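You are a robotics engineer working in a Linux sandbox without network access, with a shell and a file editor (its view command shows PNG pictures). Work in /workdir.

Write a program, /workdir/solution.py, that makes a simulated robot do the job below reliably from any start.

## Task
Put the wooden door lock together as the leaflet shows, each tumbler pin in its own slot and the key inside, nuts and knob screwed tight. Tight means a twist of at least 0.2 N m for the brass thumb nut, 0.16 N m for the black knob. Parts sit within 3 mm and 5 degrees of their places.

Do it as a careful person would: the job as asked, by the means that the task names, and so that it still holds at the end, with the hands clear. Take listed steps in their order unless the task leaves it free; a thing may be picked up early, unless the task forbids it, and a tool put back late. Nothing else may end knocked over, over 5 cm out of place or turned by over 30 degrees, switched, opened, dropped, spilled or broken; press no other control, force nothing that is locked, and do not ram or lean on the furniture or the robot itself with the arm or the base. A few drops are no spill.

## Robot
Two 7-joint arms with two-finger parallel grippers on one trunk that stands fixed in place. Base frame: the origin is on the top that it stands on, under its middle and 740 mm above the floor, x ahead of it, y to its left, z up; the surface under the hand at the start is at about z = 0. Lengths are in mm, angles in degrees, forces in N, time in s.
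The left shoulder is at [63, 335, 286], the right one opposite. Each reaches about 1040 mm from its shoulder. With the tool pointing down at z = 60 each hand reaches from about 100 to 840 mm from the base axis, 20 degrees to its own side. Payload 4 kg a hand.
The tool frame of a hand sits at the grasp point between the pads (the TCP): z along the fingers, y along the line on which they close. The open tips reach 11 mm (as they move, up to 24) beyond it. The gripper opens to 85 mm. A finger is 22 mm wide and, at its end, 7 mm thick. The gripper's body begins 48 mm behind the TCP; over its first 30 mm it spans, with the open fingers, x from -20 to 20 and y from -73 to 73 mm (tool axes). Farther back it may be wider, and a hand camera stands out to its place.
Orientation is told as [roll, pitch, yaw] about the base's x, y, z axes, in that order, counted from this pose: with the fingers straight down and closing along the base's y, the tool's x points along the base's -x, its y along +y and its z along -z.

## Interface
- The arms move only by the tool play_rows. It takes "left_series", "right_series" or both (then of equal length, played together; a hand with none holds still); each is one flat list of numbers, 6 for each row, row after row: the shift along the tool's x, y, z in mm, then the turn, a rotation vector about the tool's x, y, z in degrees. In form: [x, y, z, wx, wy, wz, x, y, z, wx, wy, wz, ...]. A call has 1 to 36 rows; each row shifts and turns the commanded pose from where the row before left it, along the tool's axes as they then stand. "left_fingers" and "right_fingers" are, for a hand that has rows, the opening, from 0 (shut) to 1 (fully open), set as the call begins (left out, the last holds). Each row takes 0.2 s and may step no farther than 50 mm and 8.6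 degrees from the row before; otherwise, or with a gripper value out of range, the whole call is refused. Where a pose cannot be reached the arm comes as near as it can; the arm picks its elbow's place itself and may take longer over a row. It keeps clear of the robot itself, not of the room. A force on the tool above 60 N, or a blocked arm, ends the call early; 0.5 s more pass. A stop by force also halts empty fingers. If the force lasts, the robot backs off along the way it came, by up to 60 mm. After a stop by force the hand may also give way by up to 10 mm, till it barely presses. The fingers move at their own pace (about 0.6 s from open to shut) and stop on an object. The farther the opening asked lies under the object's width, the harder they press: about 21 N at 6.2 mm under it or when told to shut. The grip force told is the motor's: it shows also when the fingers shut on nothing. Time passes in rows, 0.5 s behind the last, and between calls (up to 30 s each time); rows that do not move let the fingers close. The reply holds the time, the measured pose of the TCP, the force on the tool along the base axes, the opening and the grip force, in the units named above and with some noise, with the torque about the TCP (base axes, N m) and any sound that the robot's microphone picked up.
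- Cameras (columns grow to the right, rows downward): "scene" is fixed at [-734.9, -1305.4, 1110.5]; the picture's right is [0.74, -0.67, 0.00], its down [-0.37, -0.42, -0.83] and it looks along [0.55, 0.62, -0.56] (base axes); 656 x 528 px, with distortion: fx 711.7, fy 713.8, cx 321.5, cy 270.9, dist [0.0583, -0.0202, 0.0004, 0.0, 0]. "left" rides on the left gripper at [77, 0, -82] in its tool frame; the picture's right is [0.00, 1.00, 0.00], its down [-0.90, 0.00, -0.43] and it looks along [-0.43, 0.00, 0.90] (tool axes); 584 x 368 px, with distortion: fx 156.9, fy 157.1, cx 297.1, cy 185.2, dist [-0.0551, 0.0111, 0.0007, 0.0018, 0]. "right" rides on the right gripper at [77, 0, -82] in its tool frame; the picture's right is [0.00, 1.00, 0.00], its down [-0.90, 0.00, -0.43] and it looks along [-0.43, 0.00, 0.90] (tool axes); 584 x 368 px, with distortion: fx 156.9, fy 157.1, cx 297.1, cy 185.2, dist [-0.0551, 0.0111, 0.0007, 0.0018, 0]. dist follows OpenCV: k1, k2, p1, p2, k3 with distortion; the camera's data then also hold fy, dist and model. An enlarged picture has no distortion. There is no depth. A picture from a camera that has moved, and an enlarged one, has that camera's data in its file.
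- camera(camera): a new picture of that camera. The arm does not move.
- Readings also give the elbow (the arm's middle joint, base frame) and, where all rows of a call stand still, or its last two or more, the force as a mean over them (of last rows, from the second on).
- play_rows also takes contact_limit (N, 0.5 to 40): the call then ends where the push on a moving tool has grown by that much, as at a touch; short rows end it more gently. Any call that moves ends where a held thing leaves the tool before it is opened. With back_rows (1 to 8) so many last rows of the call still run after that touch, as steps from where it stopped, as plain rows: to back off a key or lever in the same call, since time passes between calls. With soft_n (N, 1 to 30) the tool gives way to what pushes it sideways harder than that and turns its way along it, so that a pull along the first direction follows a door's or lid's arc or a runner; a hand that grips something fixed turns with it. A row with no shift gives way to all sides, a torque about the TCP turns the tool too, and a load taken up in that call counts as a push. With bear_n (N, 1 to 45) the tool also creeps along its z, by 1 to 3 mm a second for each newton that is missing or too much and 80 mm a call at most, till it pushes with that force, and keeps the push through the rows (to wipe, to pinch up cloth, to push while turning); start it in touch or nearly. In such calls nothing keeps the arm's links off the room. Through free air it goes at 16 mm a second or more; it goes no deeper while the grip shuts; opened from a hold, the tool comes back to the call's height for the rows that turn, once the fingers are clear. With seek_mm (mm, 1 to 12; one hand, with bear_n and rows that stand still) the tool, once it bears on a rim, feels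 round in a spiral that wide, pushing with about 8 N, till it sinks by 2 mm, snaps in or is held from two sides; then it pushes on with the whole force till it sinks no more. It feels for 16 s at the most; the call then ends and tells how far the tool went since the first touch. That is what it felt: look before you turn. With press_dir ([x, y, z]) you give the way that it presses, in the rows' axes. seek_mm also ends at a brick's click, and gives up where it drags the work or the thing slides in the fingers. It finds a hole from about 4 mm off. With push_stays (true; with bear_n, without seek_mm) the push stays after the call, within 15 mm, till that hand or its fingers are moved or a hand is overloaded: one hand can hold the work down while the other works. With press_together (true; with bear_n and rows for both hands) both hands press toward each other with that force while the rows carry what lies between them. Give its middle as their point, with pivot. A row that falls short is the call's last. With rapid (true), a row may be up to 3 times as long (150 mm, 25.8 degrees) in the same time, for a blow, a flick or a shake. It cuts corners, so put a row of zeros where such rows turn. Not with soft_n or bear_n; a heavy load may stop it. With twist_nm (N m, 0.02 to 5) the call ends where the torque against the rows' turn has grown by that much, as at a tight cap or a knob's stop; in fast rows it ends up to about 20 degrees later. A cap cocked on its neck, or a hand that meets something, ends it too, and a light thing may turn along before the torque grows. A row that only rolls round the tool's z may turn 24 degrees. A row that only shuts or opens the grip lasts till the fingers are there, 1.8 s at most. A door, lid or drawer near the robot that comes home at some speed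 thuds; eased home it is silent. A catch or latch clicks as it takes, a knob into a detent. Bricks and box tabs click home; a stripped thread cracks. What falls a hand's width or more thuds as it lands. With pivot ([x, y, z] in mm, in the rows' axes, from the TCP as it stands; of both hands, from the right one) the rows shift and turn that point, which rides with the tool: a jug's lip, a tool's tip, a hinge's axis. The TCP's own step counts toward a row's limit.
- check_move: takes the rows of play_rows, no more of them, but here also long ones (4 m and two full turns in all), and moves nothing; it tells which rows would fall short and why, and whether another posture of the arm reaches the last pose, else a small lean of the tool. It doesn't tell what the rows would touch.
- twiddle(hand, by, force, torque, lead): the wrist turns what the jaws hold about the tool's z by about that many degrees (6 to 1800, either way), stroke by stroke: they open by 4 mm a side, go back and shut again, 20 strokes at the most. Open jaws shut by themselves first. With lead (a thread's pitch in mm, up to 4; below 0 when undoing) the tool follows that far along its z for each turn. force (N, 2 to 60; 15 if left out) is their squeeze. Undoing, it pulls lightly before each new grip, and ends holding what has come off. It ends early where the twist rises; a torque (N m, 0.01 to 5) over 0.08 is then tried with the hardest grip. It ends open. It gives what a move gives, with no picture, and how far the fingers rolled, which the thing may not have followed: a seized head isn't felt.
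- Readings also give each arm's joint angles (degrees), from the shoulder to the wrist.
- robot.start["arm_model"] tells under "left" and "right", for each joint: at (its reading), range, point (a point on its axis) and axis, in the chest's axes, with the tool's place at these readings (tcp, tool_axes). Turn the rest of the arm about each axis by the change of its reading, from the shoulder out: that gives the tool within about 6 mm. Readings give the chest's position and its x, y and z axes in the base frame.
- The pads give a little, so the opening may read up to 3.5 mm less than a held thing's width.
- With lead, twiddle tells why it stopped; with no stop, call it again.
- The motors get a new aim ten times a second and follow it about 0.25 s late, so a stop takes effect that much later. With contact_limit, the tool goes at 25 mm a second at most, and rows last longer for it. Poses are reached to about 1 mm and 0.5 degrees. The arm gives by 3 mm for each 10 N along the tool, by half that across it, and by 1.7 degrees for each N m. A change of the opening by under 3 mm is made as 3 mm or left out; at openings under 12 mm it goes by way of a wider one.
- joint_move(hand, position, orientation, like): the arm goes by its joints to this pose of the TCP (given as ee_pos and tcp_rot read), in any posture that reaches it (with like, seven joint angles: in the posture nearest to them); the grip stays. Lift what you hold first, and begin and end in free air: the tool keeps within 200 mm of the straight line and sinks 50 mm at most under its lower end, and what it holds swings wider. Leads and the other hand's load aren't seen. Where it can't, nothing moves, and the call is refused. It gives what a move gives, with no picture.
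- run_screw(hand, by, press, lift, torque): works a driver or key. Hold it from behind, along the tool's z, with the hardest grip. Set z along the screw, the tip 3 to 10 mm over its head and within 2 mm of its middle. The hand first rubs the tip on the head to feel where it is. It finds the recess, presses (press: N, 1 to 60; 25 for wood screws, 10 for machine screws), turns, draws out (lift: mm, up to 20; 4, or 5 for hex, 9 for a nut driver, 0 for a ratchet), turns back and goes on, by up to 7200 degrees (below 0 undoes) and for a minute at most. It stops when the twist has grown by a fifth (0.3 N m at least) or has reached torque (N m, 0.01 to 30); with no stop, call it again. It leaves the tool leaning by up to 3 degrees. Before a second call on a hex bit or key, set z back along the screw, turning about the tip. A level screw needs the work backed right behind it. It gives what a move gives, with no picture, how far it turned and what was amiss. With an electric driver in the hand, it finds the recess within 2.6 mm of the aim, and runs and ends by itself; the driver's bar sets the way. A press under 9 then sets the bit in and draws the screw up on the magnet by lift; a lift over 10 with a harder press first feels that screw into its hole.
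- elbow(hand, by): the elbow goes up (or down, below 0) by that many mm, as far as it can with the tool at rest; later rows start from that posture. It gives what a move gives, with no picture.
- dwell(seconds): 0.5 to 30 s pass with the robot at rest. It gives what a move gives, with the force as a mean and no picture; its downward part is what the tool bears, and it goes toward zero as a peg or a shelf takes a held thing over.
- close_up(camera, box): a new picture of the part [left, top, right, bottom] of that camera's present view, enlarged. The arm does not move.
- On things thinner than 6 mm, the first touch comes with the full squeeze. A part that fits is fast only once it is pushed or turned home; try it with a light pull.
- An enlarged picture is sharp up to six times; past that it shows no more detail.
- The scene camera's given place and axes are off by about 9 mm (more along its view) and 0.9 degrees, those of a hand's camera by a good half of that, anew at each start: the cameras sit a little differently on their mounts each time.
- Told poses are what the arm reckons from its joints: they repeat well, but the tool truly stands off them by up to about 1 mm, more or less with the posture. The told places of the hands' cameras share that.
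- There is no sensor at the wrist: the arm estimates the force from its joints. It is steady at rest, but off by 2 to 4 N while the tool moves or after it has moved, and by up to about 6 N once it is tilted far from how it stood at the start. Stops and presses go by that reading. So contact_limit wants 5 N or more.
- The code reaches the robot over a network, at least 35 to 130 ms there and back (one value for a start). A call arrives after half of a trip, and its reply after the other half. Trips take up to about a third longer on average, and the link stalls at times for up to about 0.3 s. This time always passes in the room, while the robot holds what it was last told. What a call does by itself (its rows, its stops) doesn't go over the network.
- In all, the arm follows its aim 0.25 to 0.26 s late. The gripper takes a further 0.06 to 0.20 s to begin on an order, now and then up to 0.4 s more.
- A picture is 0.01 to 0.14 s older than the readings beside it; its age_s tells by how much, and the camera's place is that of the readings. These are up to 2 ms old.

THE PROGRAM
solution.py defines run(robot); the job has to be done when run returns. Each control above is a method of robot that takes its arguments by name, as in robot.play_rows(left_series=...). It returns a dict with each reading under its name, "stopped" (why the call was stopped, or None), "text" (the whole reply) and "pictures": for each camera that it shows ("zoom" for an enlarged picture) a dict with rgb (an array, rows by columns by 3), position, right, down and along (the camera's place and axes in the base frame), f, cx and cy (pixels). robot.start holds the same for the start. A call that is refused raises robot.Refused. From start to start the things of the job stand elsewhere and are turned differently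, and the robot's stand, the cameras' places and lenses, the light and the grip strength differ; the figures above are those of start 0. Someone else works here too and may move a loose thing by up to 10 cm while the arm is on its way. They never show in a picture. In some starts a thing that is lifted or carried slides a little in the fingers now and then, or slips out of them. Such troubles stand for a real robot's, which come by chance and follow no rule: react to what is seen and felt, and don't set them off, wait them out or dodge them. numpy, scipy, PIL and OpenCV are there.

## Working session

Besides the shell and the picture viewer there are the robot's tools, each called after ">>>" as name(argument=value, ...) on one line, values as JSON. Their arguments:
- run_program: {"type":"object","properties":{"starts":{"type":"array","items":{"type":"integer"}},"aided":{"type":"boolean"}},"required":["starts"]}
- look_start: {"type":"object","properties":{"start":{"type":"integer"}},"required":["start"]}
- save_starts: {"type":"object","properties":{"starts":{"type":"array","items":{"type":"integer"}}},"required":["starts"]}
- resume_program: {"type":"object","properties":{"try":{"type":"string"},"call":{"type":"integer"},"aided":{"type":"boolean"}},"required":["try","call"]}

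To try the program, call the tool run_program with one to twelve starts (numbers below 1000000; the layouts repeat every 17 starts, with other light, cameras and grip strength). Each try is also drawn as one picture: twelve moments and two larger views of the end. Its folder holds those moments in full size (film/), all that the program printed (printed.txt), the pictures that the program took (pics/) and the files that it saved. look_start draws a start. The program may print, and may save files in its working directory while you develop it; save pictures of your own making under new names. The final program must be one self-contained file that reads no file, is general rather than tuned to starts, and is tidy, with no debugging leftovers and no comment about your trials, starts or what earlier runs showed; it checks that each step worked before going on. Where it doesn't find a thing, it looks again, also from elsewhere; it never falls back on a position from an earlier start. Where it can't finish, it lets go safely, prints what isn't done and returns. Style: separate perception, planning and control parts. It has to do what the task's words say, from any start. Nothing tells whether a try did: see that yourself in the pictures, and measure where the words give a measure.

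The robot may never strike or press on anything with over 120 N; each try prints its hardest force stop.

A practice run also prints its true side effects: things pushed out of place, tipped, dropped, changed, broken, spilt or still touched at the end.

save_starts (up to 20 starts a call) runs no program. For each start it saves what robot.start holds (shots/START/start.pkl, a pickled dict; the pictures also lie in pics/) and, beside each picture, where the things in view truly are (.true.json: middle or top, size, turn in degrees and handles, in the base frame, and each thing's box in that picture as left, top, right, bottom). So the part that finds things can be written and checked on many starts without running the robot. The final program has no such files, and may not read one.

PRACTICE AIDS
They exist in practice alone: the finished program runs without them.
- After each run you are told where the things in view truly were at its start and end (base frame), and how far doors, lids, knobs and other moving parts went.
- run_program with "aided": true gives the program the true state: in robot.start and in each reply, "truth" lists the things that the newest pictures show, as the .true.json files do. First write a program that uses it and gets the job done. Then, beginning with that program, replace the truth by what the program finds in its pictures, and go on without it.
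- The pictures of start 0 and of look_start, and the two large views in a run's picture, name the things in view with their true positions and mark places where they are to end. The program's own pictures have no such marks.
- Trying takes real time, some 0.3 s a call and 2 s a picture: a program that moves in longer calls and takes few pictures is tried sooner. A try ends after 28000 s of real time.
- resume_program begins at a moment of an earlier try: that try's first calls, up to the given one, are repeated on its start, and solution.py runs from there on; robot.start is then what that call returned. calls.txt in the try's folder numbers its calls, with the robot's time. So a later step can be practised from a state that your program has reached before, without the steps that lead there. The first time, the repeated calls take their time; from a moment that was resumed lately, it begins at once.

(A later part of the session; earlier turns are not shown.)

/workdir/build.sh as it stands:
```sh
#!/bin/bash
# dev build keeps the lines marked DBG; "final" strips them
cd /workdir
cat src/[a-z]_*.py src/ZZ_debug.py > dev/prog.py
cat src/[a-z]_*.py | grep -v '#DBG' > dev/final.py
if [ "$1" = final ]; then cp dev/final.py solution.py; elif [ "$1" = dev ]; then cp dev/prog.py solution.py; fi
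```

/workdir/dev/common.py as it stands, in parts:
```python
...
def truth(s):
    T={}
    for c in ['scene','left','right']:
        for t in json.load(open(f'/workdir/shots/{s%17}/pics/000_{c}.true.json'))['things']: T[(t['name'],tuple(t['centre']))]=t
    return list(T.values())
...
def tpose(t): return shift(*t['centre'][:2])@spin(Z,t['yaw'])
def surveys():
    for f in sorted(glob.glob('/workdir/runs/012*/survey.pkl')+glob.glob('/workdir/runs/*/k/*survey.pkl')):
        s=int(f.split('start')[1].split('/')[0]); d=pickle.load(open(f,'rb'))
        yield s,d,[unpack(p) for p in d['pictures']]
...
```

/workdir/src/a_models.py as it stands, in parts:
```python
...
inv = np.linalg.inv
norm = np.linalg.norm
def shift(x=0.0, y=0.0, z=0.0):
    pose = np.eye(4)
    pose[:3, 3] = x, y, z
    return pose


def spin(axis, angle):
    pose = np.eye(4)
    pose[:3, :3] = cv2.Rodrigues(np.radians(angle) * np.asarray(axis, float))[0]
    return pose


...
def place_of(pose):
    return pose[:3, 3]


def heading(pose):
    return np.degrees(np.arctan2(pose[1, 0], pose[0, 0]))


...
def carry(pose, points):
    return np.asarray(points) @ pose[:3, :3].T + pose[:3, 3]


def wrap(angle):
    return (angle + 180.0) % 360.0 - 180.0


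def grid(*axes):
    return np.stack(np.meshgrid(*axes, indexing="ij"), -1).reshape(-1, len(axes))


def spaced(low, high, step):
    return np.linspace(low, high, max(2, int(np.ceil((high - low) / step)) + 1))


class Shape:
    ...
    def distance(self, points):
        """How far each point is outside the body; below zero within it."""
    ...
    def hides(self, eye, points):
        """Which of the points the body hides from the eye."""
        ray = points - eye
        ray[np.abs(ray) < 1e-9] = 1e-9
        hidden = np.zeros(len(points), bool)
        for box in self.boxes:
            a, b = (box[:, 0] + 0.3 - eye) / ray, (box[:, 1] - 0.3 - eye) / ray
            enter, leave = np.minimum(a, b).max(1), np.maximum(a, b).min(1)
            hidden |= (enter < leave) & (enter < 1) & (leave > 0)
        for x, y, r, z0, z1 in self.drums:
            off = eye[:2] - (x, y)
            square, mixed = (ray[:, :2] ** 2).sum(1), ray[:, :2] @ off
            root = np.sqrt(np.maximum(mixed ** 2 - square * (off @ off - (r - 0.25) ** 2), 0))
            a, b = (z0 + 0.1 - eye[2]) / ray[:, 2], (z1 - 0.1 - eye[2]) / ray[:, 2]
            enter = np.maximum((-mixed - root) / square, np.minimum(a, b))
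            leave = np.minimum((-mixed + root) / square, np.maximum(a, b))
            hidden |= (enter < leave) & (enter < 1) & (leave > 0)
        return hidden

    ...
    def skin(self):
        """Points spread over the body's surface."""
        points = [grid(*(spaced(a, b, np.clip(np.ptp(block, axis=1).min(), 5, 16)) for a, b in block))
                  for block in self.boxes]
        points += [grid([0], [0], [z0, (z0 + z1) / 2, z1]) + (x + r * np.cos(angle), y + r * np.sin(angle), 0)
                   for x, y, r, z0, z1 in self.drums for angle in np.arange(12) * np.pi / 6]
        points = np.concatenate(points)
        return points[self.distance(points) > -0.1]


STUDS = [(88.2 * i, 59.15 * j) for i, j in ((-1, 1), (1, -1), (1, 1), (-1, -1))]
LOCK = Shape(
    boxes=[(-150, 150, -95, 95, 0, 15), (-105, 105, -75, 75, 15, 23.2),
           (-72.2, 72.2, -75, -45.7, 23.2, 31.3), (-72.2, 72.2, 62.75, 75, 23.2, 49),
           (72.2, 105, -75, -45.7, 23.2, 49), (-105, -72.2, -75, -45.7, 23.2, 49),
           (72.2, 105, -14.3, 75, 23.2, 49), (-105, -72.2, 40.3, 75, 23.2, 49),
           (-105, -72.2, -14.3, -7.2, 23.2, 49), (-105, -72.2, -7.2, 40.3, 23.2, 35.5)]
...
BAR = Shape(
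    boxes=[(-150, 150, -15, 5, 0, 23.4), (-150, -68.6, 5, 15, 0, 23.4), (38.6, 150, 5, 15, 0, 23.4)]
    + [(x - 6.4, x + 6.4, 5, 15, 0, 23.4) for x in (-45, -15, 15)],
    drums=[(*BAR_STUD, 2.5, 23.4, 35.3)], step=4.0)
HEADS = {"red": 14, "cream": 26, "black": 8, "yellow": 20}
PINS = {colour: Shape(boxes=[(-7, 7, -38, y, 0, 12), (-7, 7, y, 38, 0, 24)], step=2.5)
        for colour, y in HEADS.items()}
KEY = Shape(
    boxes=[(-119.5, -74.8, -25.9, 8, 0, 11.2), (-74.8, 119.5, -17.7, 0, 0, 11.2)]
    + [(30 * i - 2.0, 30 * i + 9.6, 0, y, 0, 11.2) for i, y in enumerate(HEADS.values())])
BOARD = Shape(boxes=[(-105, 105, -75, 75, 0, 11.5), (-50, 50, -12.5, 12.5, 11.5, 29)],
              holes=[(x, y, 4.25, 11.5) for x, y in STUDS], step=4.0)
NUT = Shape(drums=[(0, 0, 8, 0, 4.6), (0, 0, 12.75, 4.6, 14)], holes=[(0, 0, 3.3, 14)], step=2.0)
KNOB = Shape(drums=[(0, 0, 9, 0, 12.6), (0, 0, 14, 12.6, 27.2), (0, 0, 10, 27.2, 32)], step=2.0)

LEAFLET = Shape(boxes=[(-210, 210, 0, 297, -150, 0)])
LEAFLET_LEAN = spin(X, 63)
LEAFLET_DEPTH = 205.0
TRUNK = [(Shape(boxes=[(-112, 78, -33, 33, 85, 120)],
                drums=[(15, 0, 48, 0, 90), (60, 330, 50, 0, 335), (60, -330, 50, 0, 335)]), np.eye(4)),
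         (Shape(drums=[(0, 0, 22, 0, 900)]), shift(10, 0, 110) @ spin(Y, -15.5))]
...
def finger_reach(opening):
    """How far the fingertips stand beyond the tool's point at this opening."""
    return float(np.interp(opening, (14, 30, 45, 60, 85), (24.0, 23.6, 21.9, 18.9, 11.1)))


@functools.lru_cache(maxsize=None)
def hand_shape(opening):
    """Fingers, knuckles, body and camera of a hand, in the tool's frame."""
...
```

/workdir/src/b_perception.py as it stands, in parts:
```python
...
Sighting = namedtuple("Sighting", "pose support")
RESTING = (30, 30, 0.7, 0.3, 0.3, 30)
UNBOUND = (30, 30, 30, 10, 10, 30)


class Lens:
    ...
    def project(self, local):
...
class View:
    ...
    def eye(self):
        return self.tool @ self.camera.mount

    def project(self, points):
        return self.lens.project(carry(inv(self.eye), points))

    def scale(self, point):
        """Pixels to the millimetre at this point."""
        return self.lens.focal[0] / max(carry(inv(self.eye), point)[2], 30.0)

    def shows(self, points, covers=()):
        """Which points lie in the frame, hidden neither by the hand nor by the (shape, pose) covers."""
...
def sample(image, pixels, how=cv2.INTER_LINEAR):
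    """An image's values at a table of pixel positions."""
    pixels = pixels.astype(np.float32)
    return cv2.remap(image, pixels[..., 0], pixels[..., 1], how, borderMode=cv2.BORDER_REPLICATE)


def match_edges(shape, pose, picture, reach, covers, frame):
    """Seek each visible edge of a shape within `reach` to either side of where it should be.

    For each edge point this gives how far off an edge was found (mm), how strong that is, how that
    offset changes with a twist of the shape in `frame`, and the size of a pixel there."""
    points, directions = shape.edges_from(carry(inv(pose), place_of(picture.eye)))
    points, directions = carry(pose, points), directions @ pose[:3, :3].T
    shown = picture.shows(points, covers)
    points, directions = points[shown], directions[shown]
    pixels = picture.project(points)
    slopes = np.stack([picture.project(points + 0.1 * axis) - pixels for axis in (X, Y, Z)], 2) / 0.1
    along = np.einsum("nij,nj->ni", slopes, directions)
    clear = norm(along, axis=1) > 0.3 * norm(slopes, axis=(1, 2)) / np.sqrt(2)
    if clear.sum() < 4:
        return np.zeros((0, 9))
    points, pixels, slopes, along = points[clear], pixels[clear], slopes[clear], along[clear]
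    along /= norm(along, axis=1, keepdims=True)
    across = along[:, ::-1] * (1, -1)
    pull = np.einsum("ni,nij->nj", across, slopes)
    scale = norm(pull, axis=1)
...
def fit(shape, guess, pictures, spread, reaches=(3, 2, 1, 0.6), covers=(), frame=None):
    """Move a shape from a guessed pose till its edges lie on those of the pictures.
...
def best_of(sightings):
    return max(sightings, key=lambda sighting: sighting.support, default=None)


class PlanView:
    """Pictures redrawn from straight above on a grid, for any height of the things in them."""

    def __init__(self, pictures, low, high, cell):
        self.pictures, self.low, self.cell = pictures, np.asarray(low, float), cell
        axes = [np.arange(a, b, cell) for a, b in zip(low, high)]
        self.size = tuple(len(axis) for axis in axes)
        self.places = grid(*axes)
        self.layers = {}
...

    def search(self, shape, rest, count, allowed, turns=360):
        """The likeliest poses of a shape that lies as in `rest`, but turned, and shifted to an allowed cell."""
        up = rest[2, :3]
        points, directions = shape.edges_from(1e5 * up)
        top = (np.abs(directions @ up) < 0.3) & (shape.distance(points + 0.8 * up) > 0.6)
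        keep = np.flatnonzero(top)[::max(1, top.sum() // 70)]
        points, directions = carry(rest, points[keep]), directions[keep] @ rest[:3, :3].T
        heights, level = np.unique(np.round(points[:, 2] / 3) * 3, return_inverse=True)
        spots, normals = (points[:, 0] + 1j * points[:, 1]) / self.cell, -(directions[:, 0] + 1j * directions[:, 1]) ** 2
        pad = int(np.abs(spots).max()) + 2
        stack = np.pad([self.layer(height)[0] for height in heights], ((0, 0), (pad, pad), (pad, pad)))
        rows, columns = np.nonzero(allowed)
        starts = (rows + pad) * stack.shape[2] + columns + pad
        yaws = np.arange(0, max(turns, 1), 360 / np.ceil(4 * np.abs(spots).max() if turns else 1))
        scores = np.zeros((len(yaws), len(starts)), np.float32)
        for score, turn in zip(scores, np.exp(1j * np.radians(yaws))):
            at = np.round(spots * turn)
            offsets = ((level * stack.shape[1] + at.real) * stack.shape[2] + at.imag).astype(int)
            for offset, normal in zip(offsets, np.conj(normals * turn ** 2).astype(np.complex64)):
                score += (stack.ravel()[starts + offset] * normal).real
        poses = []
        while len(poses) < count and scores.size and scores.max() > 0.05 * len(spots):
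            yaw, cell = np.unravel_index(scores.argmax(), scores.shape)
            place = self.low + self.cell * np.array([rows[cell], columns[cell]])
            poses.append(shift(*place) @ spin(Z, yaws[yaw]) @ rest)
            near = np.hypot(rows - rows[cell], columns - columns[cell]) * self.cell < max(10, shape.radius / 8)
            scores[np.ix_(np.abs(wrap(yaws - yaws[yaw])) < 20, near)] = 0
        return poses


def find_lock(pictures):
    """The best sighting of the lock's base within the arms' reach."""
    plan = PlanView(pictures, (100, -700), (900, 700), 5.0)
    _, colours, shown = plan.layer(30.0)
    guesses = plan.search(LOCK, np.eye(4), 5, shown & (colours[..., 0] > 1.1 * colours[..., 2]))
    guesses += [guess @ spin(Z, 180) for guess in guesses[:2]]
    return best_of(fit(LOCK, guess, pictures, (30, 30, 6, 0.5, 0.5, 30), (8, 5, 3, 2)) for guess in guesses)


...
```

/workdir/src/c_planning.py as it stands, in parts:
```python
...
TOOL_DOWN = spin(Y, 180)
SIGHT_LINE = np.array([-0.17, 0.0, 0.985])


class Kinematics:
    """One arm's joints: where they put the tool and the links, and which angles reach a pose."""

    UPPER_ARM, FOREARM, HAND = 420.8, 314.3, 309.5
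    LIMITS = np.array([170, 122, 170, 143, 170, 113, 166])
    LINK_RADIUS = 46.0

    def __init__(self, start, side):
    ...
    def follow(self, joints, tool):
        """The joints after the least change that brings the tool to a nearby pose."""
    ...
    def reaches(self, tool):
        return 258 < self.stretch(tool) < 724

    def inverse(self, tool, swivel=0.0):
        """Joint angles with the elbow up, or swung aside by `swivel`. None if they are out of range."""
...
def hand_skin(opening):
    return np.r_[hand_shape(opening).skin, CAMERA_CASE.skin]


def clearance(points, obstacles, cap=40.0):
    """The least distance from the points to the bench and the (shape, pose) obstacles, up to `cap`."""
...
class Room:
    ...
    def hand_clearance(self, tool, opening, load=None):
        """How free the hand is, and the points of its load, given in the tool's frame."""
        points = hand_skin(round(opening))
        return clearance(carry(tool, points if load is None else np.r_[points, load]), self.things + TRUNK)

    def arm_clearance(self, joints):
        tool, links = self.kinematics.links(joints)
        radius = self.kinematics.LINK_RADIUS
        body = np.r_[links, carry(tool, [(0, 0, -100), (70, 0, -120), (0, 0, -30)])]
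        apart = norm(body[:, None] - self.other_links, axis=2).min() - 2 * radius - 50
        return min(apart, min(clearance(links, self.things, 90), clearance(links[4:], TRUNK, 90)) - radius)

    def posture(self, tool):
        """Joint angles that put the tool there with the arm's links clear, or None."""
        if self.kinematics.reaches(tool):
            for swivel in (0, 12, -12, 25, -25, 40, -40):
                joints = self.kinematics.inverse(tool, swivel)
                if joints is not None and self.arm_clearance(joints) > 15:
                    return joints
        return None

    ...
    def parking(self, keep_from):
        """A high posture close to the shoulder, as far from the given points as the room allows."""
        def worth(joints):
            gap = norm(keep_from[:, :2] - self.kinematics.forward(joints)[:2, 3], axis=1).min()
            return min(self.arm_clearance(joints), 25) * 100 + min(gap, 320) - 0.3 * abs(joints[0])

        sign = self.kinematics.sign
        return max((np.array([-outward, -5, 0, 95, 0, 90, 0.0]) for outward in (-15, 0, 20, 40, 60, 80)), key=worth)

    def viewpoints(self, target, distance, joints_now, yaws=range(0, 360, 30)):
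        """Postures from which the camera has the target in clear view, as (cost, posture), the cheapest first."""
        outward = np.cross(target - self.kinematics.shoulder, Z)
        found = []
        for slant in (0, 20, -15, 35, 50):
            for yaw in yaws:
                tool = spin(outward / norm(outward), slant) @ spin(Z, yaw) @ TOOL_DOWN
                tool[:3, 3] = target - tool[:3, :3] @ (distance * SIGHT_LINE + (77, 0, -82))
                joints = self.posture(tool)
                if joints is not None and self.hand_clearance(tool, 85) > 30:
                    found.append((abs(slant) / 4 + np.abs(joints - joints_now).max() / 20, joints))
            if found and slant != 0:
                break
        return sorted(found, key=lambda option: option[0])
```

View /workdir/pics/a.png

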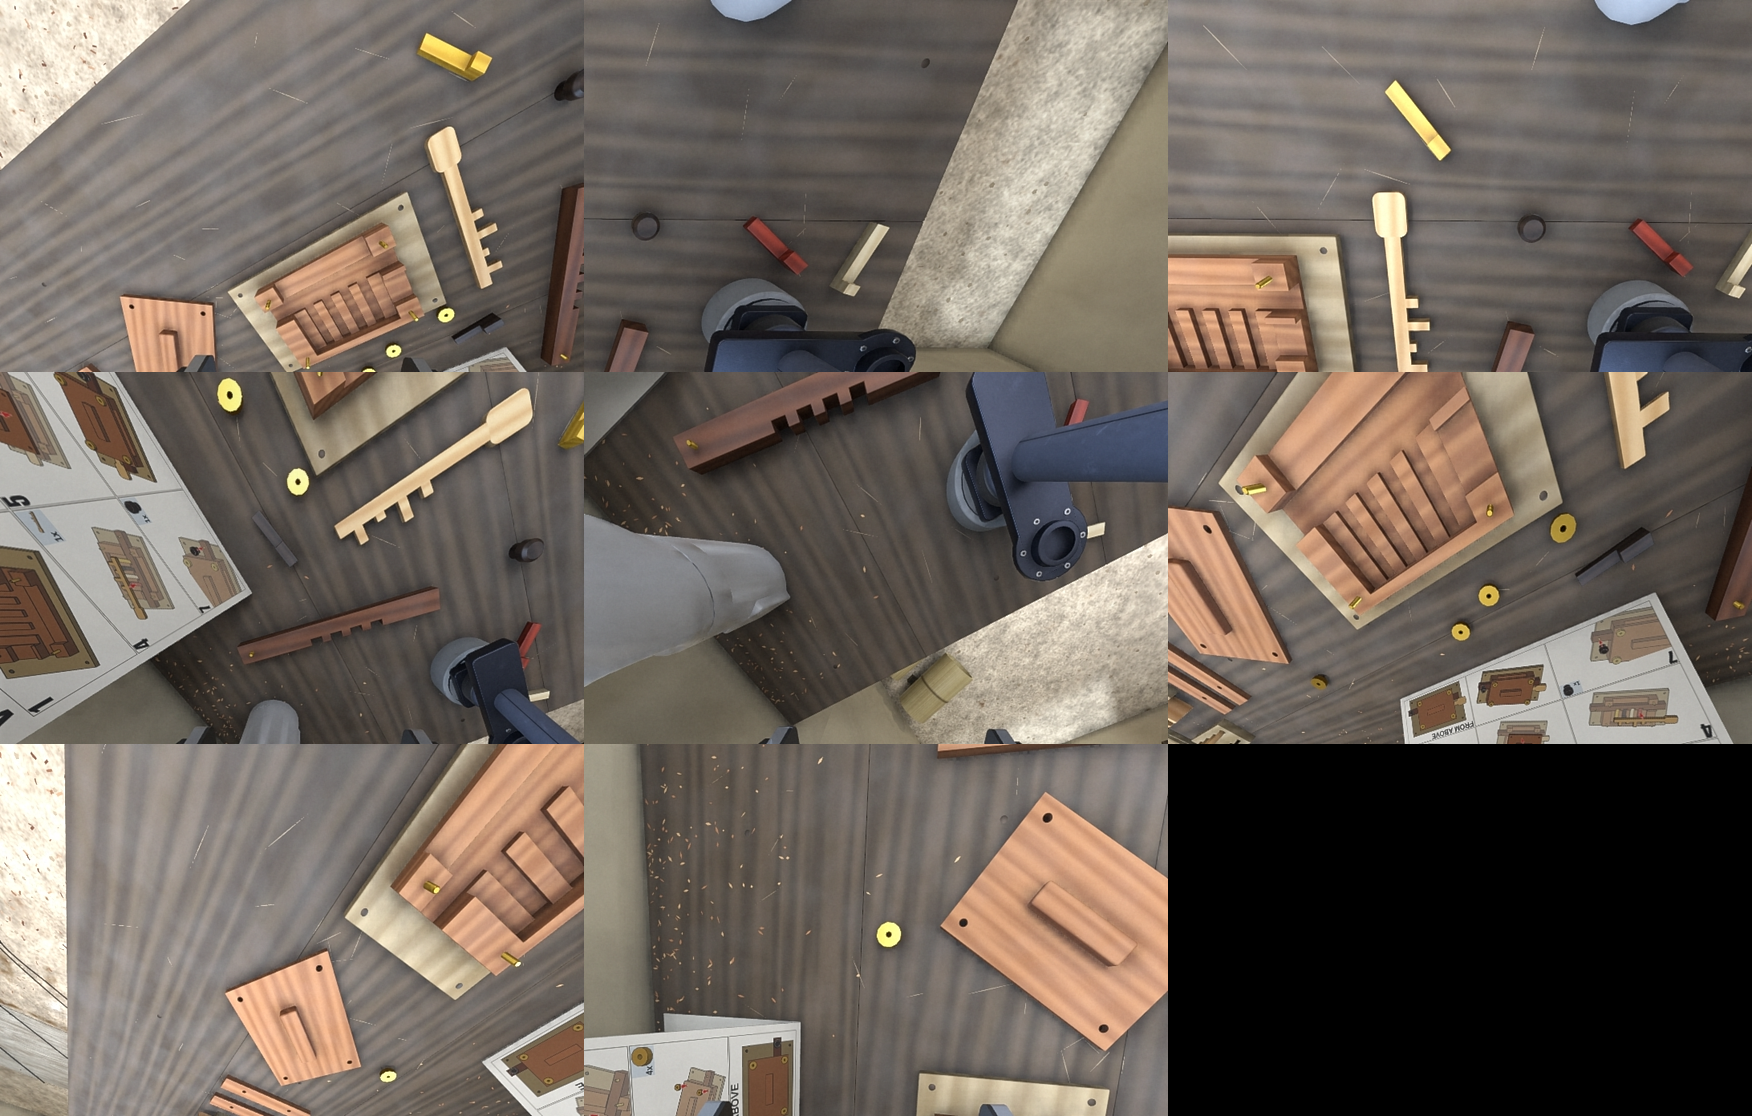

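```bash
cd /workdir; python - <<'E'
import re
a=open('src/a_models.py').read()
a=a.replace('''        ray = points - eye
        ray[np.abs(ray) < 1e-9] = 1e-9
        hidden = np.zeros(len(points), bool)
        for box in self.boxes:
            a, b = (box[:, 0] + 0.3 - eye) / ray, (box[:, 1] - 0.3 - eye) / ray
            enter, leave = np.minimum(a, b).max(1), np.maximum(a, b).min(1)
            hidden |= (enter < leave) & (enter < 1) & (leave > 0)
''','''        def cuts(low, high):
            a, b = (low + 0.3 - eye) / ray, (high - 0.3 - eye) / ray
            enter, leave = np.minimum(a, b).max(1), np.maximum(a, b).min(1)
            return (enter < leave) & (enter < 1) & (leave > 0)

        ray = points - eye
        ray[np.abs(ray) < 1e-9] = 1e-9
        near = cuts(self.low - 0.3, self.high + 0.3)
        ray, hidden = ray[near], np.zeros(near.sum(), bool)
        for box in self.boxes:
            hidden |= cuts(*box.T)
''')
a=a.replace('''            hidden |= (enter < leave) & (enter < 1) & (leave > 0)
        return hidden

    @functools.cached_property
    def creases''','''            hidden |= (enter < leave) & (enter < 1) & (leave > 0)
        near[near] = hidden
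        return near

    @functools.cached_property
    def creases''')
a=a.replace('''        return points[self.distance(points) > -0.1]

''','''        return points[self.distance(points) > -0.1]

    @functools.cached_property
    def core(self):
        """Points well within the body."""
        points = grid(*(spaced(a + 2.5, b - 2.5, max(3, (b - a) / 12)) for a, b in zip(self.low, self.high)))
        return points[self.distance(points) < -2]

''',1)
a=a.replace('''

LEAFLET = Shape''','''
# How each kind of part differs from the bench in log brightness, red over green and green over blue.
TINTS = {"bar": ((-0.06, 0.19, 0.01), (0.35, 0.12, 0.16)), "key": ((0.64, 0.03, 0.15), (0.45, 0.12, 0.14)),
         "red": ((-0.18, 0.54, 0.0), (0.5, 0.26, 0.2)), "cream": ((0.75, -0.05, 0.04), (0.45, 0.14, 0.16)),
         "black": ((-0.25, -0.04, -0.13), (0.55, 0.1, 0.14)), "yellow": ((0.6, 0.07, 0.6), (0.45, 0.17, 0.33)),
         "board": ((0.33, 0.21, 0.17), (0.35, 0.1, 0.12)), "nut": ((0.5, 0.0, 0.55), (0.8, 0.24, 0.6)),
         "knob": ((-0.2, -0.04, -0.13), (0.5, 0.1, 0.15))}

LEAFLET = Shape''',1)
open('src/a_models.py','w').write(a)

b=open('src/b_perception.py').read()
i=b.index('class PlanView:'); j=b.index('    def search(self')
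b=b[:i]+'''def colour_of(tone):
    """Log brightness, red over green and green over blue."""
    red, green, blue = np.moveaxis(2 * np.log(np.maximum(tone, 1.0)), -1, 0)
    return np.stack([green, red - green, green - blue], -1)


def tint_misfit(colour, tint):
    """How far a colour, counted from the bench's, is from a tint; 1 is the rim of what is usual."""
    return np.abs((colour - tint[0]) / tint[1]).max(-1)


class PlanView:
    """Pictures redrawn from straight above on a grid, for any height of the things in them."""

    def __init__(self, pictures, frame, low, high, cell, covers=()):
        self.frame, self.low, self.cell, self.covers = frame, np.asarray(low, float), cell, list(covers)
        axes = [np.arange(a, b, cell) for a, b in zip(low, high)]
        self.size = tuple(len(axis) for axis in axes)
        self.places = carry(frame, grid(*axes, [0.0]))
        self.layers, self.bench = {}, {}
        for picture in pictures:
            bare = self.places[::7][picture.shows(self.places[::7], covers)]
            if len(bare) > 20:
                self.bench[picture] = np.median(colour_of(sample(picture.tone, picture.project(bare)[None, :30000])[0]), 0)

    def layer(self, height):
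        """The edges, as complex numbers with twice their normal's angle, and the colours at a height."""
        if height not in self.layers:
            points = self.places + height * Z
            edges, colours = np.zeros(self.size, np.complex64), np.zeros((*self.size, 3), np.float32)
            total = np.full(self.size, 1e-9, np.float32)
            for picture, bench in self.bench.items():
                shown = cv2.erode(picture.shows(points, self.covers).reshape(self.size).astype(np.uint8), np.ones((3, 3)))
                if not shown.any():
                    continue
                blur = 0.4 * self.cell * picture.scale(points[shown.ravel() > 0].mean(0))
                tone = sample(cv2.GaussianBlur(picture.tone, (0, 0), blur), picture.project(points).reshape(*self.size, 2))
                dx, dy = (cv2.Scharr(tone, -1, j, 1 - j) / 32 for j in (0, 1))
                edge = ((dx + 1j * dy) ** 2).sum(2) / ((dx * dx + dy * dy).sum(2) + 60)
                ray = points - place_of(picture.eye)
                weight = shown * (np.abs(ray[:, 2]) / norm(ray, axis=1)).reshape(self.size) ** 8
                edges, total = edges + weight * edge, total + weight
                colours = colours + weight[..., None] * (colour_of(tone) - bench)
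            self.layers[height] = ((edges / total).astype(np.complex64), colours / total[..., None], total > 2e-9)
        return self.layers[height]

'''+b[j:]
b=b.replace("poses.append(shift(*place) @ spin(Z, yaws[yaw]) @ rest)","poses.append(self.frame @ shift(*place) @ spin(Z, yaws[yaw]) @ rest)")
b=b.replace('''    plan = PlanView(pictures, (100, -700), (900, 700), 5.0)
    _, colours, shown = plan.layer(30.0)
    guesses = plan.search(LOCK, np.eye(4), 5, shown & (colours[..., 0] > 1.1 * colours[..., 2]))''','''    plan = PlanView(pictures, np.eye(4), (100, -700), (900, 700), 5.0)
    guesses = plan.search(LOCK, np.eye(4), 5, plan.layer(30.0)[2])''')
b=b.replace('''def find_lock(pictures):''','''def find_things(plan, shape, tint, rest, is_round, others, count):
    """Sightings of a shape of this tint that lies as in `rest`, clear of the others, the best first."""
    top = carry(rest, shape.core)
    top = top[np.hypot(*top[:, :2].T) < 9][:, 2].max() + 2.5
    _, colours, shown = plan.layer(np.round(top / 3) * 3)
    allowed = cv2.dilate((shown & (tint_misfit(colours, tint) < 1.1)).astype(np.uint8), np.ones((3, 3))) > 0
    for other, pose in others:
        allowed[allowed] = other.distance(carry(inv(pose), plan.places[allowed.ravel()] + 6 * Z)) > 5
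    covers, found = plan.covers + others, []
    for guess in plan.search(shape, rest, count, allowed, 0 if is_round else 360):
        pictures = [p for p in plan.bench if p.shows(carry(guess, shape.core), covers).mean() > 0.3]
        pictures = sorted(pictures, key=lambda p: norm(place_of(p.eye) - place_of(guess)))[:3]
        if not pictures:
            continue
        pose, support = fit(shape, guess, pictures, RESTING, (4, 2, 1, 0.6), covers, guess @ inv(rest))
        core = carry(pose, shape.core)
        colours = [colour_of(sample(p.tone, p.project(core[p.shows(core, covers)])[None])[0]) - plan.bench[p]
                   for p in pictures if p.shows(core, covers).any()]
        if colours:
            misfit = tint_misfit(np.median(np.concatenate(colours), 0), tint)
            found.append(Sighting(pose, support * np.clip(1.8 - misfit, 0, 1)))
    return sorted(found, key=lambda sighting: -sighting.support)


def find_lock(pictures):''')
open('src/b_perception.py','w').write(b)
E
./build.sh; cat > dev/t_find.py <<'E'
from common import *
KINDS=[('board',BOARD,'lock front board'),('bar',BAR,'notched sliding bar'),('key',KEY,'toothed wooden key')]+[(c,PINS[c],c+' tumbler pin') for c in ['yellow','red','cream','black']]+[('nut',NUT,'brass thumb nut'),('knob',KNOB,'black knob')]
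only=[int(a) for a in sys.argv[1:]]
for s,d,P in surveys():
    if only and s not in only: continue
    t0=time.time(); T=truth(s)
    covers=[(LOCK,d['lock']),(LEAFLET,d['leaflet'])]+TRUNK
    plan=PlanView(P,d['lock'],(-720,-300),(470,400),2.0,covers)
    others=[]; out=[]
    for k,sh,name in KINDS:
        rnd=k in('nut','knob')
        F=find_things(plan,sh,TINTS[k],np.eye(4),rnd,others,10 if k=='nut' else 6)
        def ok(f):
            return any(t['name']==name and norm(f.pose[:2,3]-tpose(t)[:2,3])<4 and (rnd or abs(wrap((heading(f.pose)-t['yaw'])*(2 if k=='board' else 1)))<5) for t in T)
        n=4 if k=='nut' else 1
        good=[f.support for f in F if ok(f)]; bad=[f.support for f in F if not ok(f)]
        g=good[n-1] if len(good)>=n else 0; bd=max(bad,default=0)
        out.append(f"{k} {g:.2f}/{bd:.2f}{'!!' if g<=bd else ''}")
        others+=[(sh,f.pose) for f in F if ok(f)][:n]
    print(s,f"{time.time()-t0:.0f}s",' '.join(out),flush=True)
E
cd dev; python t_find.py
```

```text
0 18s board 0.82/0.48 bar 0.89/0.72 key 0.94/0.63 yellow 0.94/0.63 red 0.96/0.59 cream 0.78/0.54 black 0.93/0.63 nut 0.88/0.41 knob 0.46/0.43
1 22s board 0.71/0.56 bar 0.78/0.66 key 0.72/0.50 yellow 0.51/0.51 red 0.57/0.45 cream 0.65/0.56 black 0.61/0.33 nut 0.62/0.52 knob 0.68/0.32
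4 22s board 0.59/0.36 bar 0.79/0.65 key 0.67/0.52 yellow 0.72/0.65 red 0.95/0.63 cream 0.92/0.78 black 0.68/0.33 nut 0.55/0.35 knob 0.56/0.29
19 20s board 0.76/0.48 bar 0.61/0.53 key 0.80/0.60 yellow 0.38/0.52!! red 0.72/0.52 cream 0.81/0.73 black 0.78/0.61 nut 0.66/0.40 knob 0.58/0.44
20 20s board 0.91/0.57 bar 0.92/0.76 key 0.79/0.53 yellow 0.82/0.60 red 0.93/0.70 cream 1.00/0.90 black 0.74/0.54 nut 0.85/0.50 knob 0.62/0.46
22 21s board 0.71/0.42 bar 0.87/0.69 key 0.75/0.54 yellow 0.85/0.56 red 0.92/0.73 cream 0.86/0.62 black 0.74/0.63 nut 0.77/0.59 knob 0.80/0.26
23 22s board 0.81/0.58 bar 0.81/0.65 key 0.75/0.49 yellow 0.70/0.50 red 0.79/0.63 cream 0.83/0.61 black 0.83/0.31 nut 0.70/0.28 knob 0.69/0.22
25 22s board 0.82/0.53 bar 0.82/0.64 key 0.85/0.57 yellow 0.73/0.53 red 0.84/0.58 cream 0.83/0.63 black 0.87/0.39 nut 0.73/0.58 knob 0.70/0.28
26 18s board 0.89/0.56 bar 0.87/0.71 key 0.67/0.47 yellow 0.78/0.52 red 0.93/0.68 cream 0.75/0.50 black 0.00/0.52!! nut 0.71/0.52 knob 0.70/0.39
27 18s board 0.86/0.57 bar 0.72/0.57 key 0.80/0.61 yellow 0.71/0.53 red 0.97/0.77 cream 0.74/0.63 black 0.86/0.48 nut 0.57/0.63!! knob 0.55/0.43
28 18s board 0.66/0.43 bar 0.80/0.69 key 0.60/0.54 yellow 0.80/0.72 red 0.54/0.41 cream 0.63/0.66!! black 0.00/0.52!! nut 0.57/0.53 knob 0.57/0.28
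31 19s board 0.75/0.54 bar 0.62/0.53 key 0.53/0.46 yellow 0.00/0.49!! red 0.74/0.50 cream 0.54/0.54 black 0.80/0.61 nut 0.63/0.39 knob 0.00/0.35!!
32 21s board 0.58/0.42 bar 0.78/0.68 key 0.55/0.54 yellow 0.55/0.48 red 0.61/0.53 cream 0.61/0.49 black 0.00/0.31!! nut 0.49/0.46 knob 0.58/0.38
```

```bash
cd /workdir; python - <<'E'
a=open('src/a_models.py').read()
i=a.index('# How each kind of part differs'); j=a.index('LEAFLET = Shape')
a=a[:i]+'''# A grip: where the fingers go, the headings of their closing line, the width there, the tips' height.
Grip = namedtuple("Grip", "x y yaws width floor")
# A kind of part. `turns` leave it looking the same. Its tint is how it differs from the bench in log
# brightness, red over green and green over blue: the usual values and how far they stray.
Kind = namedtuple("Kind", "name shape grips turns tint")
# A part's place in the lock's frame, the height at which its underside enters, and its thread.
Seat = namedtuple("Seat", "kind pose rim thread")
Thread = namedtuple("Thread", "pitch twist")

ROUND = tuple(range(0, 360, 15))
PIN_TINTS = {"red": ((-0.18, 0.54, 0.0), (0.5, 0.26, 0.2)), "cream": ((0.75, -0.05, 0.04), (0.45, 0.14, 0.16)),
             "black": ((-0.25, -0.04, -0.13), (0.55, 0.1, 0.14)), "yellow": ((0.6, 0.07, 0.6), (0.45, 0.17, 0.33))}
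KINDS = {kind.name: kind for kind in (
    Kind("front board", BOARD, [Grip(0, 0, (0,), 25, 14.5)], (0, 180), ((0.33, 0.21, 0.17), (0.35, 0.1, 0.12))),
    Kind("bar", BAR, [Grip(x, 0, (0, 180), 30, 11.5) for x in (15, -15)], (0,), ((-0.06, 0.19, 0.01), (0.35, 0.12, 0.16))),
    Kind("key", KEY, [Grip(-97, -9, (0, 180), 34, 2.5), Grip(-22, -8.85, (0, 180), 17.7, 2.5)], (0,),
         ((0.64, 0.03, 0.15), (0.45, 0.12, 0.14))),
    *(Kind(f"{colour} pin", PINS[colour],
           [Grip(0, min(32, HEADS[colour] / 2 + 19), (90, 270), 14, 14.5), Grip(0, -15, (90, 270), 14, 2.5)],
           (0,), PIN_TINTS[colour]) for colour in ("yellow", "red", "cream", "black")),
    Kind("nut", NUT, [Grip(0, 0, (0,), 25.5, 2.5)], ROUND, ((0.5, 0.0, 0.55), (0.8, 0.24, 0.6))),
    Kind("knob", KNOB, [Grip(0, 0, (0,), 28, 12.5)], ROUND, ((-0.2, -0.04, -0.13), (0.5, 0.1, 0.15))))}
SEATS = [Seat(KINDS["bar"], shift(15, -30, 23.2), 49, None),
         *(Seat(KINDS[f"{colour} pin"], shift(30 * i - 45, 14.3, 23.2), 47, None) for i, colour in enumerate(HEADS)),
         Seat(KINDS["key"], shift(-49, 12.3, 35.5), 49, None),
         Seat(KINDS["front board"], shift(0, 0, 49), 72.5, None),
         *(Seat(KINDS["nut"], shift(x, y, 61), 72.5, Thread(1.0, 0.26)) for x, y in STUDS),
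         Seat(KINDS["knob"], shift(145, -30, 46.6), 58.5, Thread(1.0, 0.22))]

'''+a[j:]
a=a.replace("(-105, 105, -75, 75, 0, 11.5), (-50, 50, -12.5, 12.5, 11.5, 29)","(-105, 105, -75, 75, 0, 12), (-50, 50, -12.5, 12.5, 12, 29)").replace("4.25, 11.5)","4.25, 12)")
a=a.replace('''@functools.lru_cache(maxsize=None)
def hand_shape''','''class Part:
    """One part of the kit: where it is, as far as known, and the seat that it has been put in."""

    def __init__(self, kind):
        self.kind, self.pose, self.seat = kind, None, None


@functools.lru_cache(maxsize=None)
def hand_shape''')
open('src/a_models.py','w').write(a)

b=open('src/b_perception.py').read()
b=b.replace('''    shown = picture.shows(points, covers)
    points, directions = points[shown], directions[shown]
''','''    shown = picture.shows(points, covers)
    for cover, cover_pose in covers:
        shown[shown] = cover.distance(carry(inv(cover_pose), points[shown])) > 1.5
    points, directions = points[shown], directions[shown]
''')
i=b.index('def find_things('); j=b.index('def find_lock(')
b=b[:i]+'''def judge(kind, guess, plan, covers):
    """A part fitted to the nearest pictures of a plan; a wrong colour lessens its support."""
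    core = carry(guess, kind.shape.core)
    shares = {picture: picture.shows(core, covers).mean() for picture in plan.bench}
    pictures = [picture for picture, share in shares.items() if share > max(0.3, 0.7 * max(shares.values()))]
    pictures = sorted(pictures, key=lambda picture: -picture.scale(place_of(guess)))[:3]
    if not pictures:
        return None
    sightings, colours = [], []
    for picture in pictures:
        sightings.append(fit(kind.shape, guess, [picture], RESTING, (4, 2, 1, 0.6), covers, shift(*place_of(guess))))
        core = carry(sightings[-1].pose, kind.shape.core)
        colours.append(np.median(colour_of(sample(picture.tone, picture.project(core)[None])[0]), 0) - plan.bench[picture])
    support = np.mean(sorted(sighting.support for sighting in sightings)[-2:])
    return Sighting(best_of(sightings).pose, support * np.clip(1.8 - tint_misfit(np.array(colours), kind.tint).min(), 0, 1))


def find_parts(kind, plan, others, count):
    """Sightings of a kind of part on the bench, clear of the other things, the best first."""
    top = kind.shape.core[np.hypot(*kind.shape.core[:, :2].T) < 9][:, 2].max() + 2.5
    _, colours, shown = plan.layer(np.round(top / 3) * 3)
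    allowed = cv2.dilate((shown & (tint_misfit(colours, kind.tint) < 1.3)).astype(np.uint8), np.ones((3, 3))) > 0
    for other, pose in others:
        allowed[allowed] = other.distance(carry(inv(pose), plan.places[allowed.ravel()] + 6 * Z)) > 5
    guesses = plan.search(kind.shape, np.eye(4), count, allowed, 0 if kind.turns == ROUND else 360 / len(kind.turns))
    found = filter(None, (judge(kind, guess, plan, plan.covers + others) for guess in guesses))
    return sorted(found, key=lambda sighting: -sighting.support)


def sight_resting(kind, guess, pictures, covers):
    """A part on the bench near a guessed pose, which may have it end for end."""
    middle = shift(*kind.shape.middle[:2])
    guesses = [guess] if len(kind.turns) > 1 else [guess, guess @ middle @ spin(Z, 180) @ inv(middle)]
    return best_of(fit(kind.shape, pose, pictures, RESTING, (6, 3, 1.5, 0.7), covers, shift(*place_of(pose)))
                   for pose in guesses)


def sight_held(kind, guess, pictures):
    """A part between the fingers, where it may have slid or swung from the guessed pose."""
    tool = pictures[0].tool
    pads = tool @ shift(0, 0, 18)
    best = fit(kind.shape, guess, pictures, HELD, (3, 1.5, 0.8, 0.5), frame=pads)
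    if best.support < SURE:
        for x, z, swing in grid((0, -5, 5), (0, 5), (0, -8, 8)):
            start = pads @ shift(x, 0, z) @ spin(Y, swing) @ inv(pads) @ guess
            best = best_of([best, fit(kind.shape, start, pictures, HELD, (4, 2, 1, 0.5), frame=pads)])
    return best


'''+b[j:]
b=b.replace('''UNBOUND = (30, 30, 30, 10, 10, 30)
''','''HELD = (8, 1, 3, 0.5, 6, 1)
FIXED = (2, 2, 0.7, 0.15, 0.15, 0.4)
UNBOUND = (30, 30, 30, 10, 10, 30)
SURE, LIKELY = 0.6, 0.42
''')
open('src/b_perception.py','w').write(b)

c=open('src/c_planning.py').read()
c=c.replace('''    def viewpoints(self, target, distance, joints_now, yaws=range(0, 360, 30)):''','''    def viewpoints(self, target, distance, joints_now, yaws=range(0, 360, 30), aside=0.0):''')
c=c.replace("(distance * SIGHT_LINE + (77, 0, -82))","(distance * SIGHT_LINE + (77, aside, -82))")
c=c.replace("        sign = self.kinematics.sign\n","")
c=c.replace('''SIGHT_LINE = np.array([-0.17, 0.0, 0.985])
''','''SIGHT_LINE = np.array([-0.17, 0.0, 0.985])
TILTS = (0, 12, -12, 25, -25, 35, 45, 55, 63)
HOVER = 65.0
CLEAR_OF_STUDS = 92.0

# A way for a hand to get at a part: the part's pose, the tool's pose on it, how far the fingers open,
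# the height and posture from which the tool comes down, and how far it can turn the part to each side.
Access = namedtuple("Access", "cost pose hold opening rise posture sweep")
Transfer = namedtuple("Transfer", "cost side part grip pick put seat")
''')
c=c.replace('''    def posture(self, tool):''','''    def gap_for_fingers(self, tool, opening, things):
        """Like hand_clearance, but for narrow places, where thin things count too."""
        hand, back = hand_shape(round(opening)), inv(tool)
        near = [carry(back @ pose, shape.skin) for shape, pose in things
                if shape.radius < 300 and shape.distance(carry(inv(pose), [place_of(tool)]))[0] < 110]
        gap = clearance(carry(tool, hand_skin(round(opening))), things + TRUNK, 12)
        return min([gap] + [hand.distance(points[norm(points, axis=1) < 120]).min(initial=gap) for points in near])

    def within_limits(self, joints, tool):
        return (self.kinematics.reaches(tool) and (np.abs(joints) < self.kinematics.LIMITS).all()
                and self.arm_clearance(joints) > 12)

    def access(self, kind, grip, pose, hold, rise, extras, turning=False):
        """How the hand comes straight down to hold a part at this pose, or None if it can't."""
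        tool, hover = pose @ hold, shift(0, 0, rise) @ pose @ hold
        posture = self.posture(hover) if self.kinematics.reaches(tool) else None
        if posture is None:
            return None
        low = self.kinematics.follow(self.kinematics.follow(posture, shift(0, 0, rise / 2) @ tool), tool)
        if not self.within_limits(low, tool) or self.hand_clearance(hover, grip.width + extras[0]) < 8:
            return None
        things = self.things + [(kind.shape, pose)]
        for extra in extras:
            opening = grip.width + extra
            gap = min(self.gap_for_fingers(shift(0, 0, up) @ tool, opening, things) for up in (0, 12, 30))
            if gap > min(1.9, extra / 2 - 0.4) and clearance(carry(tool, hand_skin(round(opening))), TRUNK[:1], 12) > 1.9:
                break
        else:
            return None
        stretch = self.kinematics.stretch(tool)
        cost = (extras[0] - extra) / 4 + max(0, stretch - 690, 290 - stretch) / 8 + max(0, abs(low[6]) - 120) / 15
        sweep = None
        if turning:
            sweep = [self.sweep(low, tool, place_of(pose), opening, way) for way in (1, -1)]
            if min(sweep) < 24:
                return None
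            cost += 4000 / sum(sweep)
        return Access(cost, pose, hold, opening, rise, posture, sweep)

    def sweep(self, joints, tool, point, opening, way):
        """How far the tool can turn about the upright through a point, anticlockwise for way = 1."""
        for angle in range(12, 121, 12):
            turned = about(point, way * angle) @ tool
            joints = self.kinematics.follow(joints, turned)
            if not self.within_limits(joints, turned) or self.hand_clearance(turned, opening) < 1.9:
                return angle - 12
        return angle

    def posture(self, tool):''')
c+='''

def about(point, angle):
    """A turn about the upright through a point."""
    return shift(*point) @ spin(Z, angle) @ shift(*-np.asarray(point))


def hold_pose(grip, yaw, tilt):
    """The tool's pose in a part's frame, leaning about the closing line with the camera's side up."""
    tip = finger_reach(grip.width)
    pads = spin(Z, yaw) @ TOOL_DOWN @ spin(Y, tilt) @ shift(0, 0, 5 - tip)
    return shift(grip.x, grip.y, grip.floor - carry(pads, [(11, 0, tip), (-11, 0, tip)])[:, 2].min()) @ pads


class Planner:
    """Chooses the hand and the grasp that bring a part to its seat, or first to a better place."""

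    OPEN_TO_TAKE, OPEN_TO_LEAVE = (20, 14, 9, 6), (10, 6, 3)

    def __init__(self, rooms, joints, part, seat, lock):
        self.rooms, self.joints, self.part, self.kind, self.seat = rooms, joints, part, part.kind, seat
        self.goal = lock @ seat.pose
        self.grasps = [(side, grip, yaw, tilt) for tilt in TILTS for side in rooms
                       for grip in self.kind.grips for yaw in grip.yaws]

    def best_access(self, grasp, pose, rise, extras, turning=False):
        """The best way for a grasp, among the turns that leave the part looking the same."""
        side, grip, yaw, tilt = grasp
        room, hold = self.rooms[side], hold_pose(grip, yaw, tilt)
        turned = []
        for turn in self.kind.turns:
            joints = room.kinematics.inverse(pose @ spin(Z, turn) @ hold)
            if joints is not None:
                turned.append((abs(joints[6]) / 60, turn))
        options = []
        for effort, turn in sorted(turned):
            access = room.access(self.kind, grip, pose @ spin(Z, turn), hold, rise, extras, turning)
            if access:
                options.append(access._replace(cost=access.cost + effort + abs(tilt) / 8))
                if len(options) == (2 if turning else 4):
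                    break
        return min(options, key=lambda option: option.cost, default=None)

    @functools.lru_cache(maxsize=None)
    def taking(self, grasp):
        return self.best_access(grasp, self.part.pose, HOVER, self.OPEN_TO_TAKE)

    @functools.lru_cache(maxsize=None)
    def seating(self, grasp):
        rise = CLEAR_OF_STUDS - self.goal[2, 3]
        return self.best_access(grasp, self.goal, rise, self.OPEN_TO_LEAVE, self.seat.thread is not None)

    def transfer(self, grasp, pick, put, seat):
        side = grasp[0]
        travel = np.abs(self.joints[side] - pick.posture).max() + np.abs(pick.posture - put.posture).max()
        return Transfer(pick.cost + put.cost + travel / 60, side, self.part, grasp[1], pick, put, seat)

    def direct(self):
        """The best transfer straight to the seat, or None."""
        best = None
        for grasp in self.grasps:
            if (best is None or abs(grasp[3]) / 4 < best.cost) and self.taking(grasp) and self.seating(grasp):
                option = self.transfer(grasp, self.taking(grasp), self.seating(grasp), self.seat)
                best = option if best is None or option.cost < best.cost else best
        return best

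    def skewed(self):
        """A transfer whose fingers come at an angle to the part and turn it into line as they shut."""
        for skew in (12, -12, 24, -24, 36, -36):
            for grasp in self.grasps:
                side, grip, yaw, tilt = grasp
                room, centre = self.rooms[side], carry(self.part.pose, (grip.x, grip.y, 0))
                swept = np.concatenate([carry(about(centre, skew * k) @ self.part.pose, self.kind.shape.skin) for k in (0.5, 1)])
                pick = self.best_access(grasp, about(centre, skew) @ self.part.pose, HOVER, (85 - grip.width,))
                if pick and self.seating(grasp) and clearance(swept + 5 * Z, room.things) > 3:
                    return self.transfer(grasp, pick, self.seating(grasp), self.seat)
        return None

    def relay(self, places):
        """The best transfer to one of these poses on the bench from which the seat is in reach, or None."""
        firsts = sorted(filter(self.taking, self.grasps), key=lambda grasp: self.taking(grasp).cost)[:6]
        lasts = sorted(filter(self.seating, self.grasps[:len(self.grasps) * 5 // len(TILTS)]),
                       key=lambda grasp: self.seating(grasp).cost)[:3]
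        options = []
        for last, first in itertools.product(lasts, firsts):
            for place in places:
                put = self.best_access(first, place, HOVER, self.OPEN_TO_LEAVE[:1])
                onward = put and self.best_access(last, place, HOVER, self.OPEN_TO_TAKE[:1])
                if onward:
                    option = self.transfer(first, self.taking(first), put, None)
                    options.append(option._replace(cost=option.cost + onward.cost + self.seating(last).cost + 25))
                    if len(options) == 4:
                        break
            if options:
                break
        return min(options, key=lambda option: option.cost, default=None)
'''
open('src/c_planning.py','w').write(c)
E
```

```text
(no output)
```

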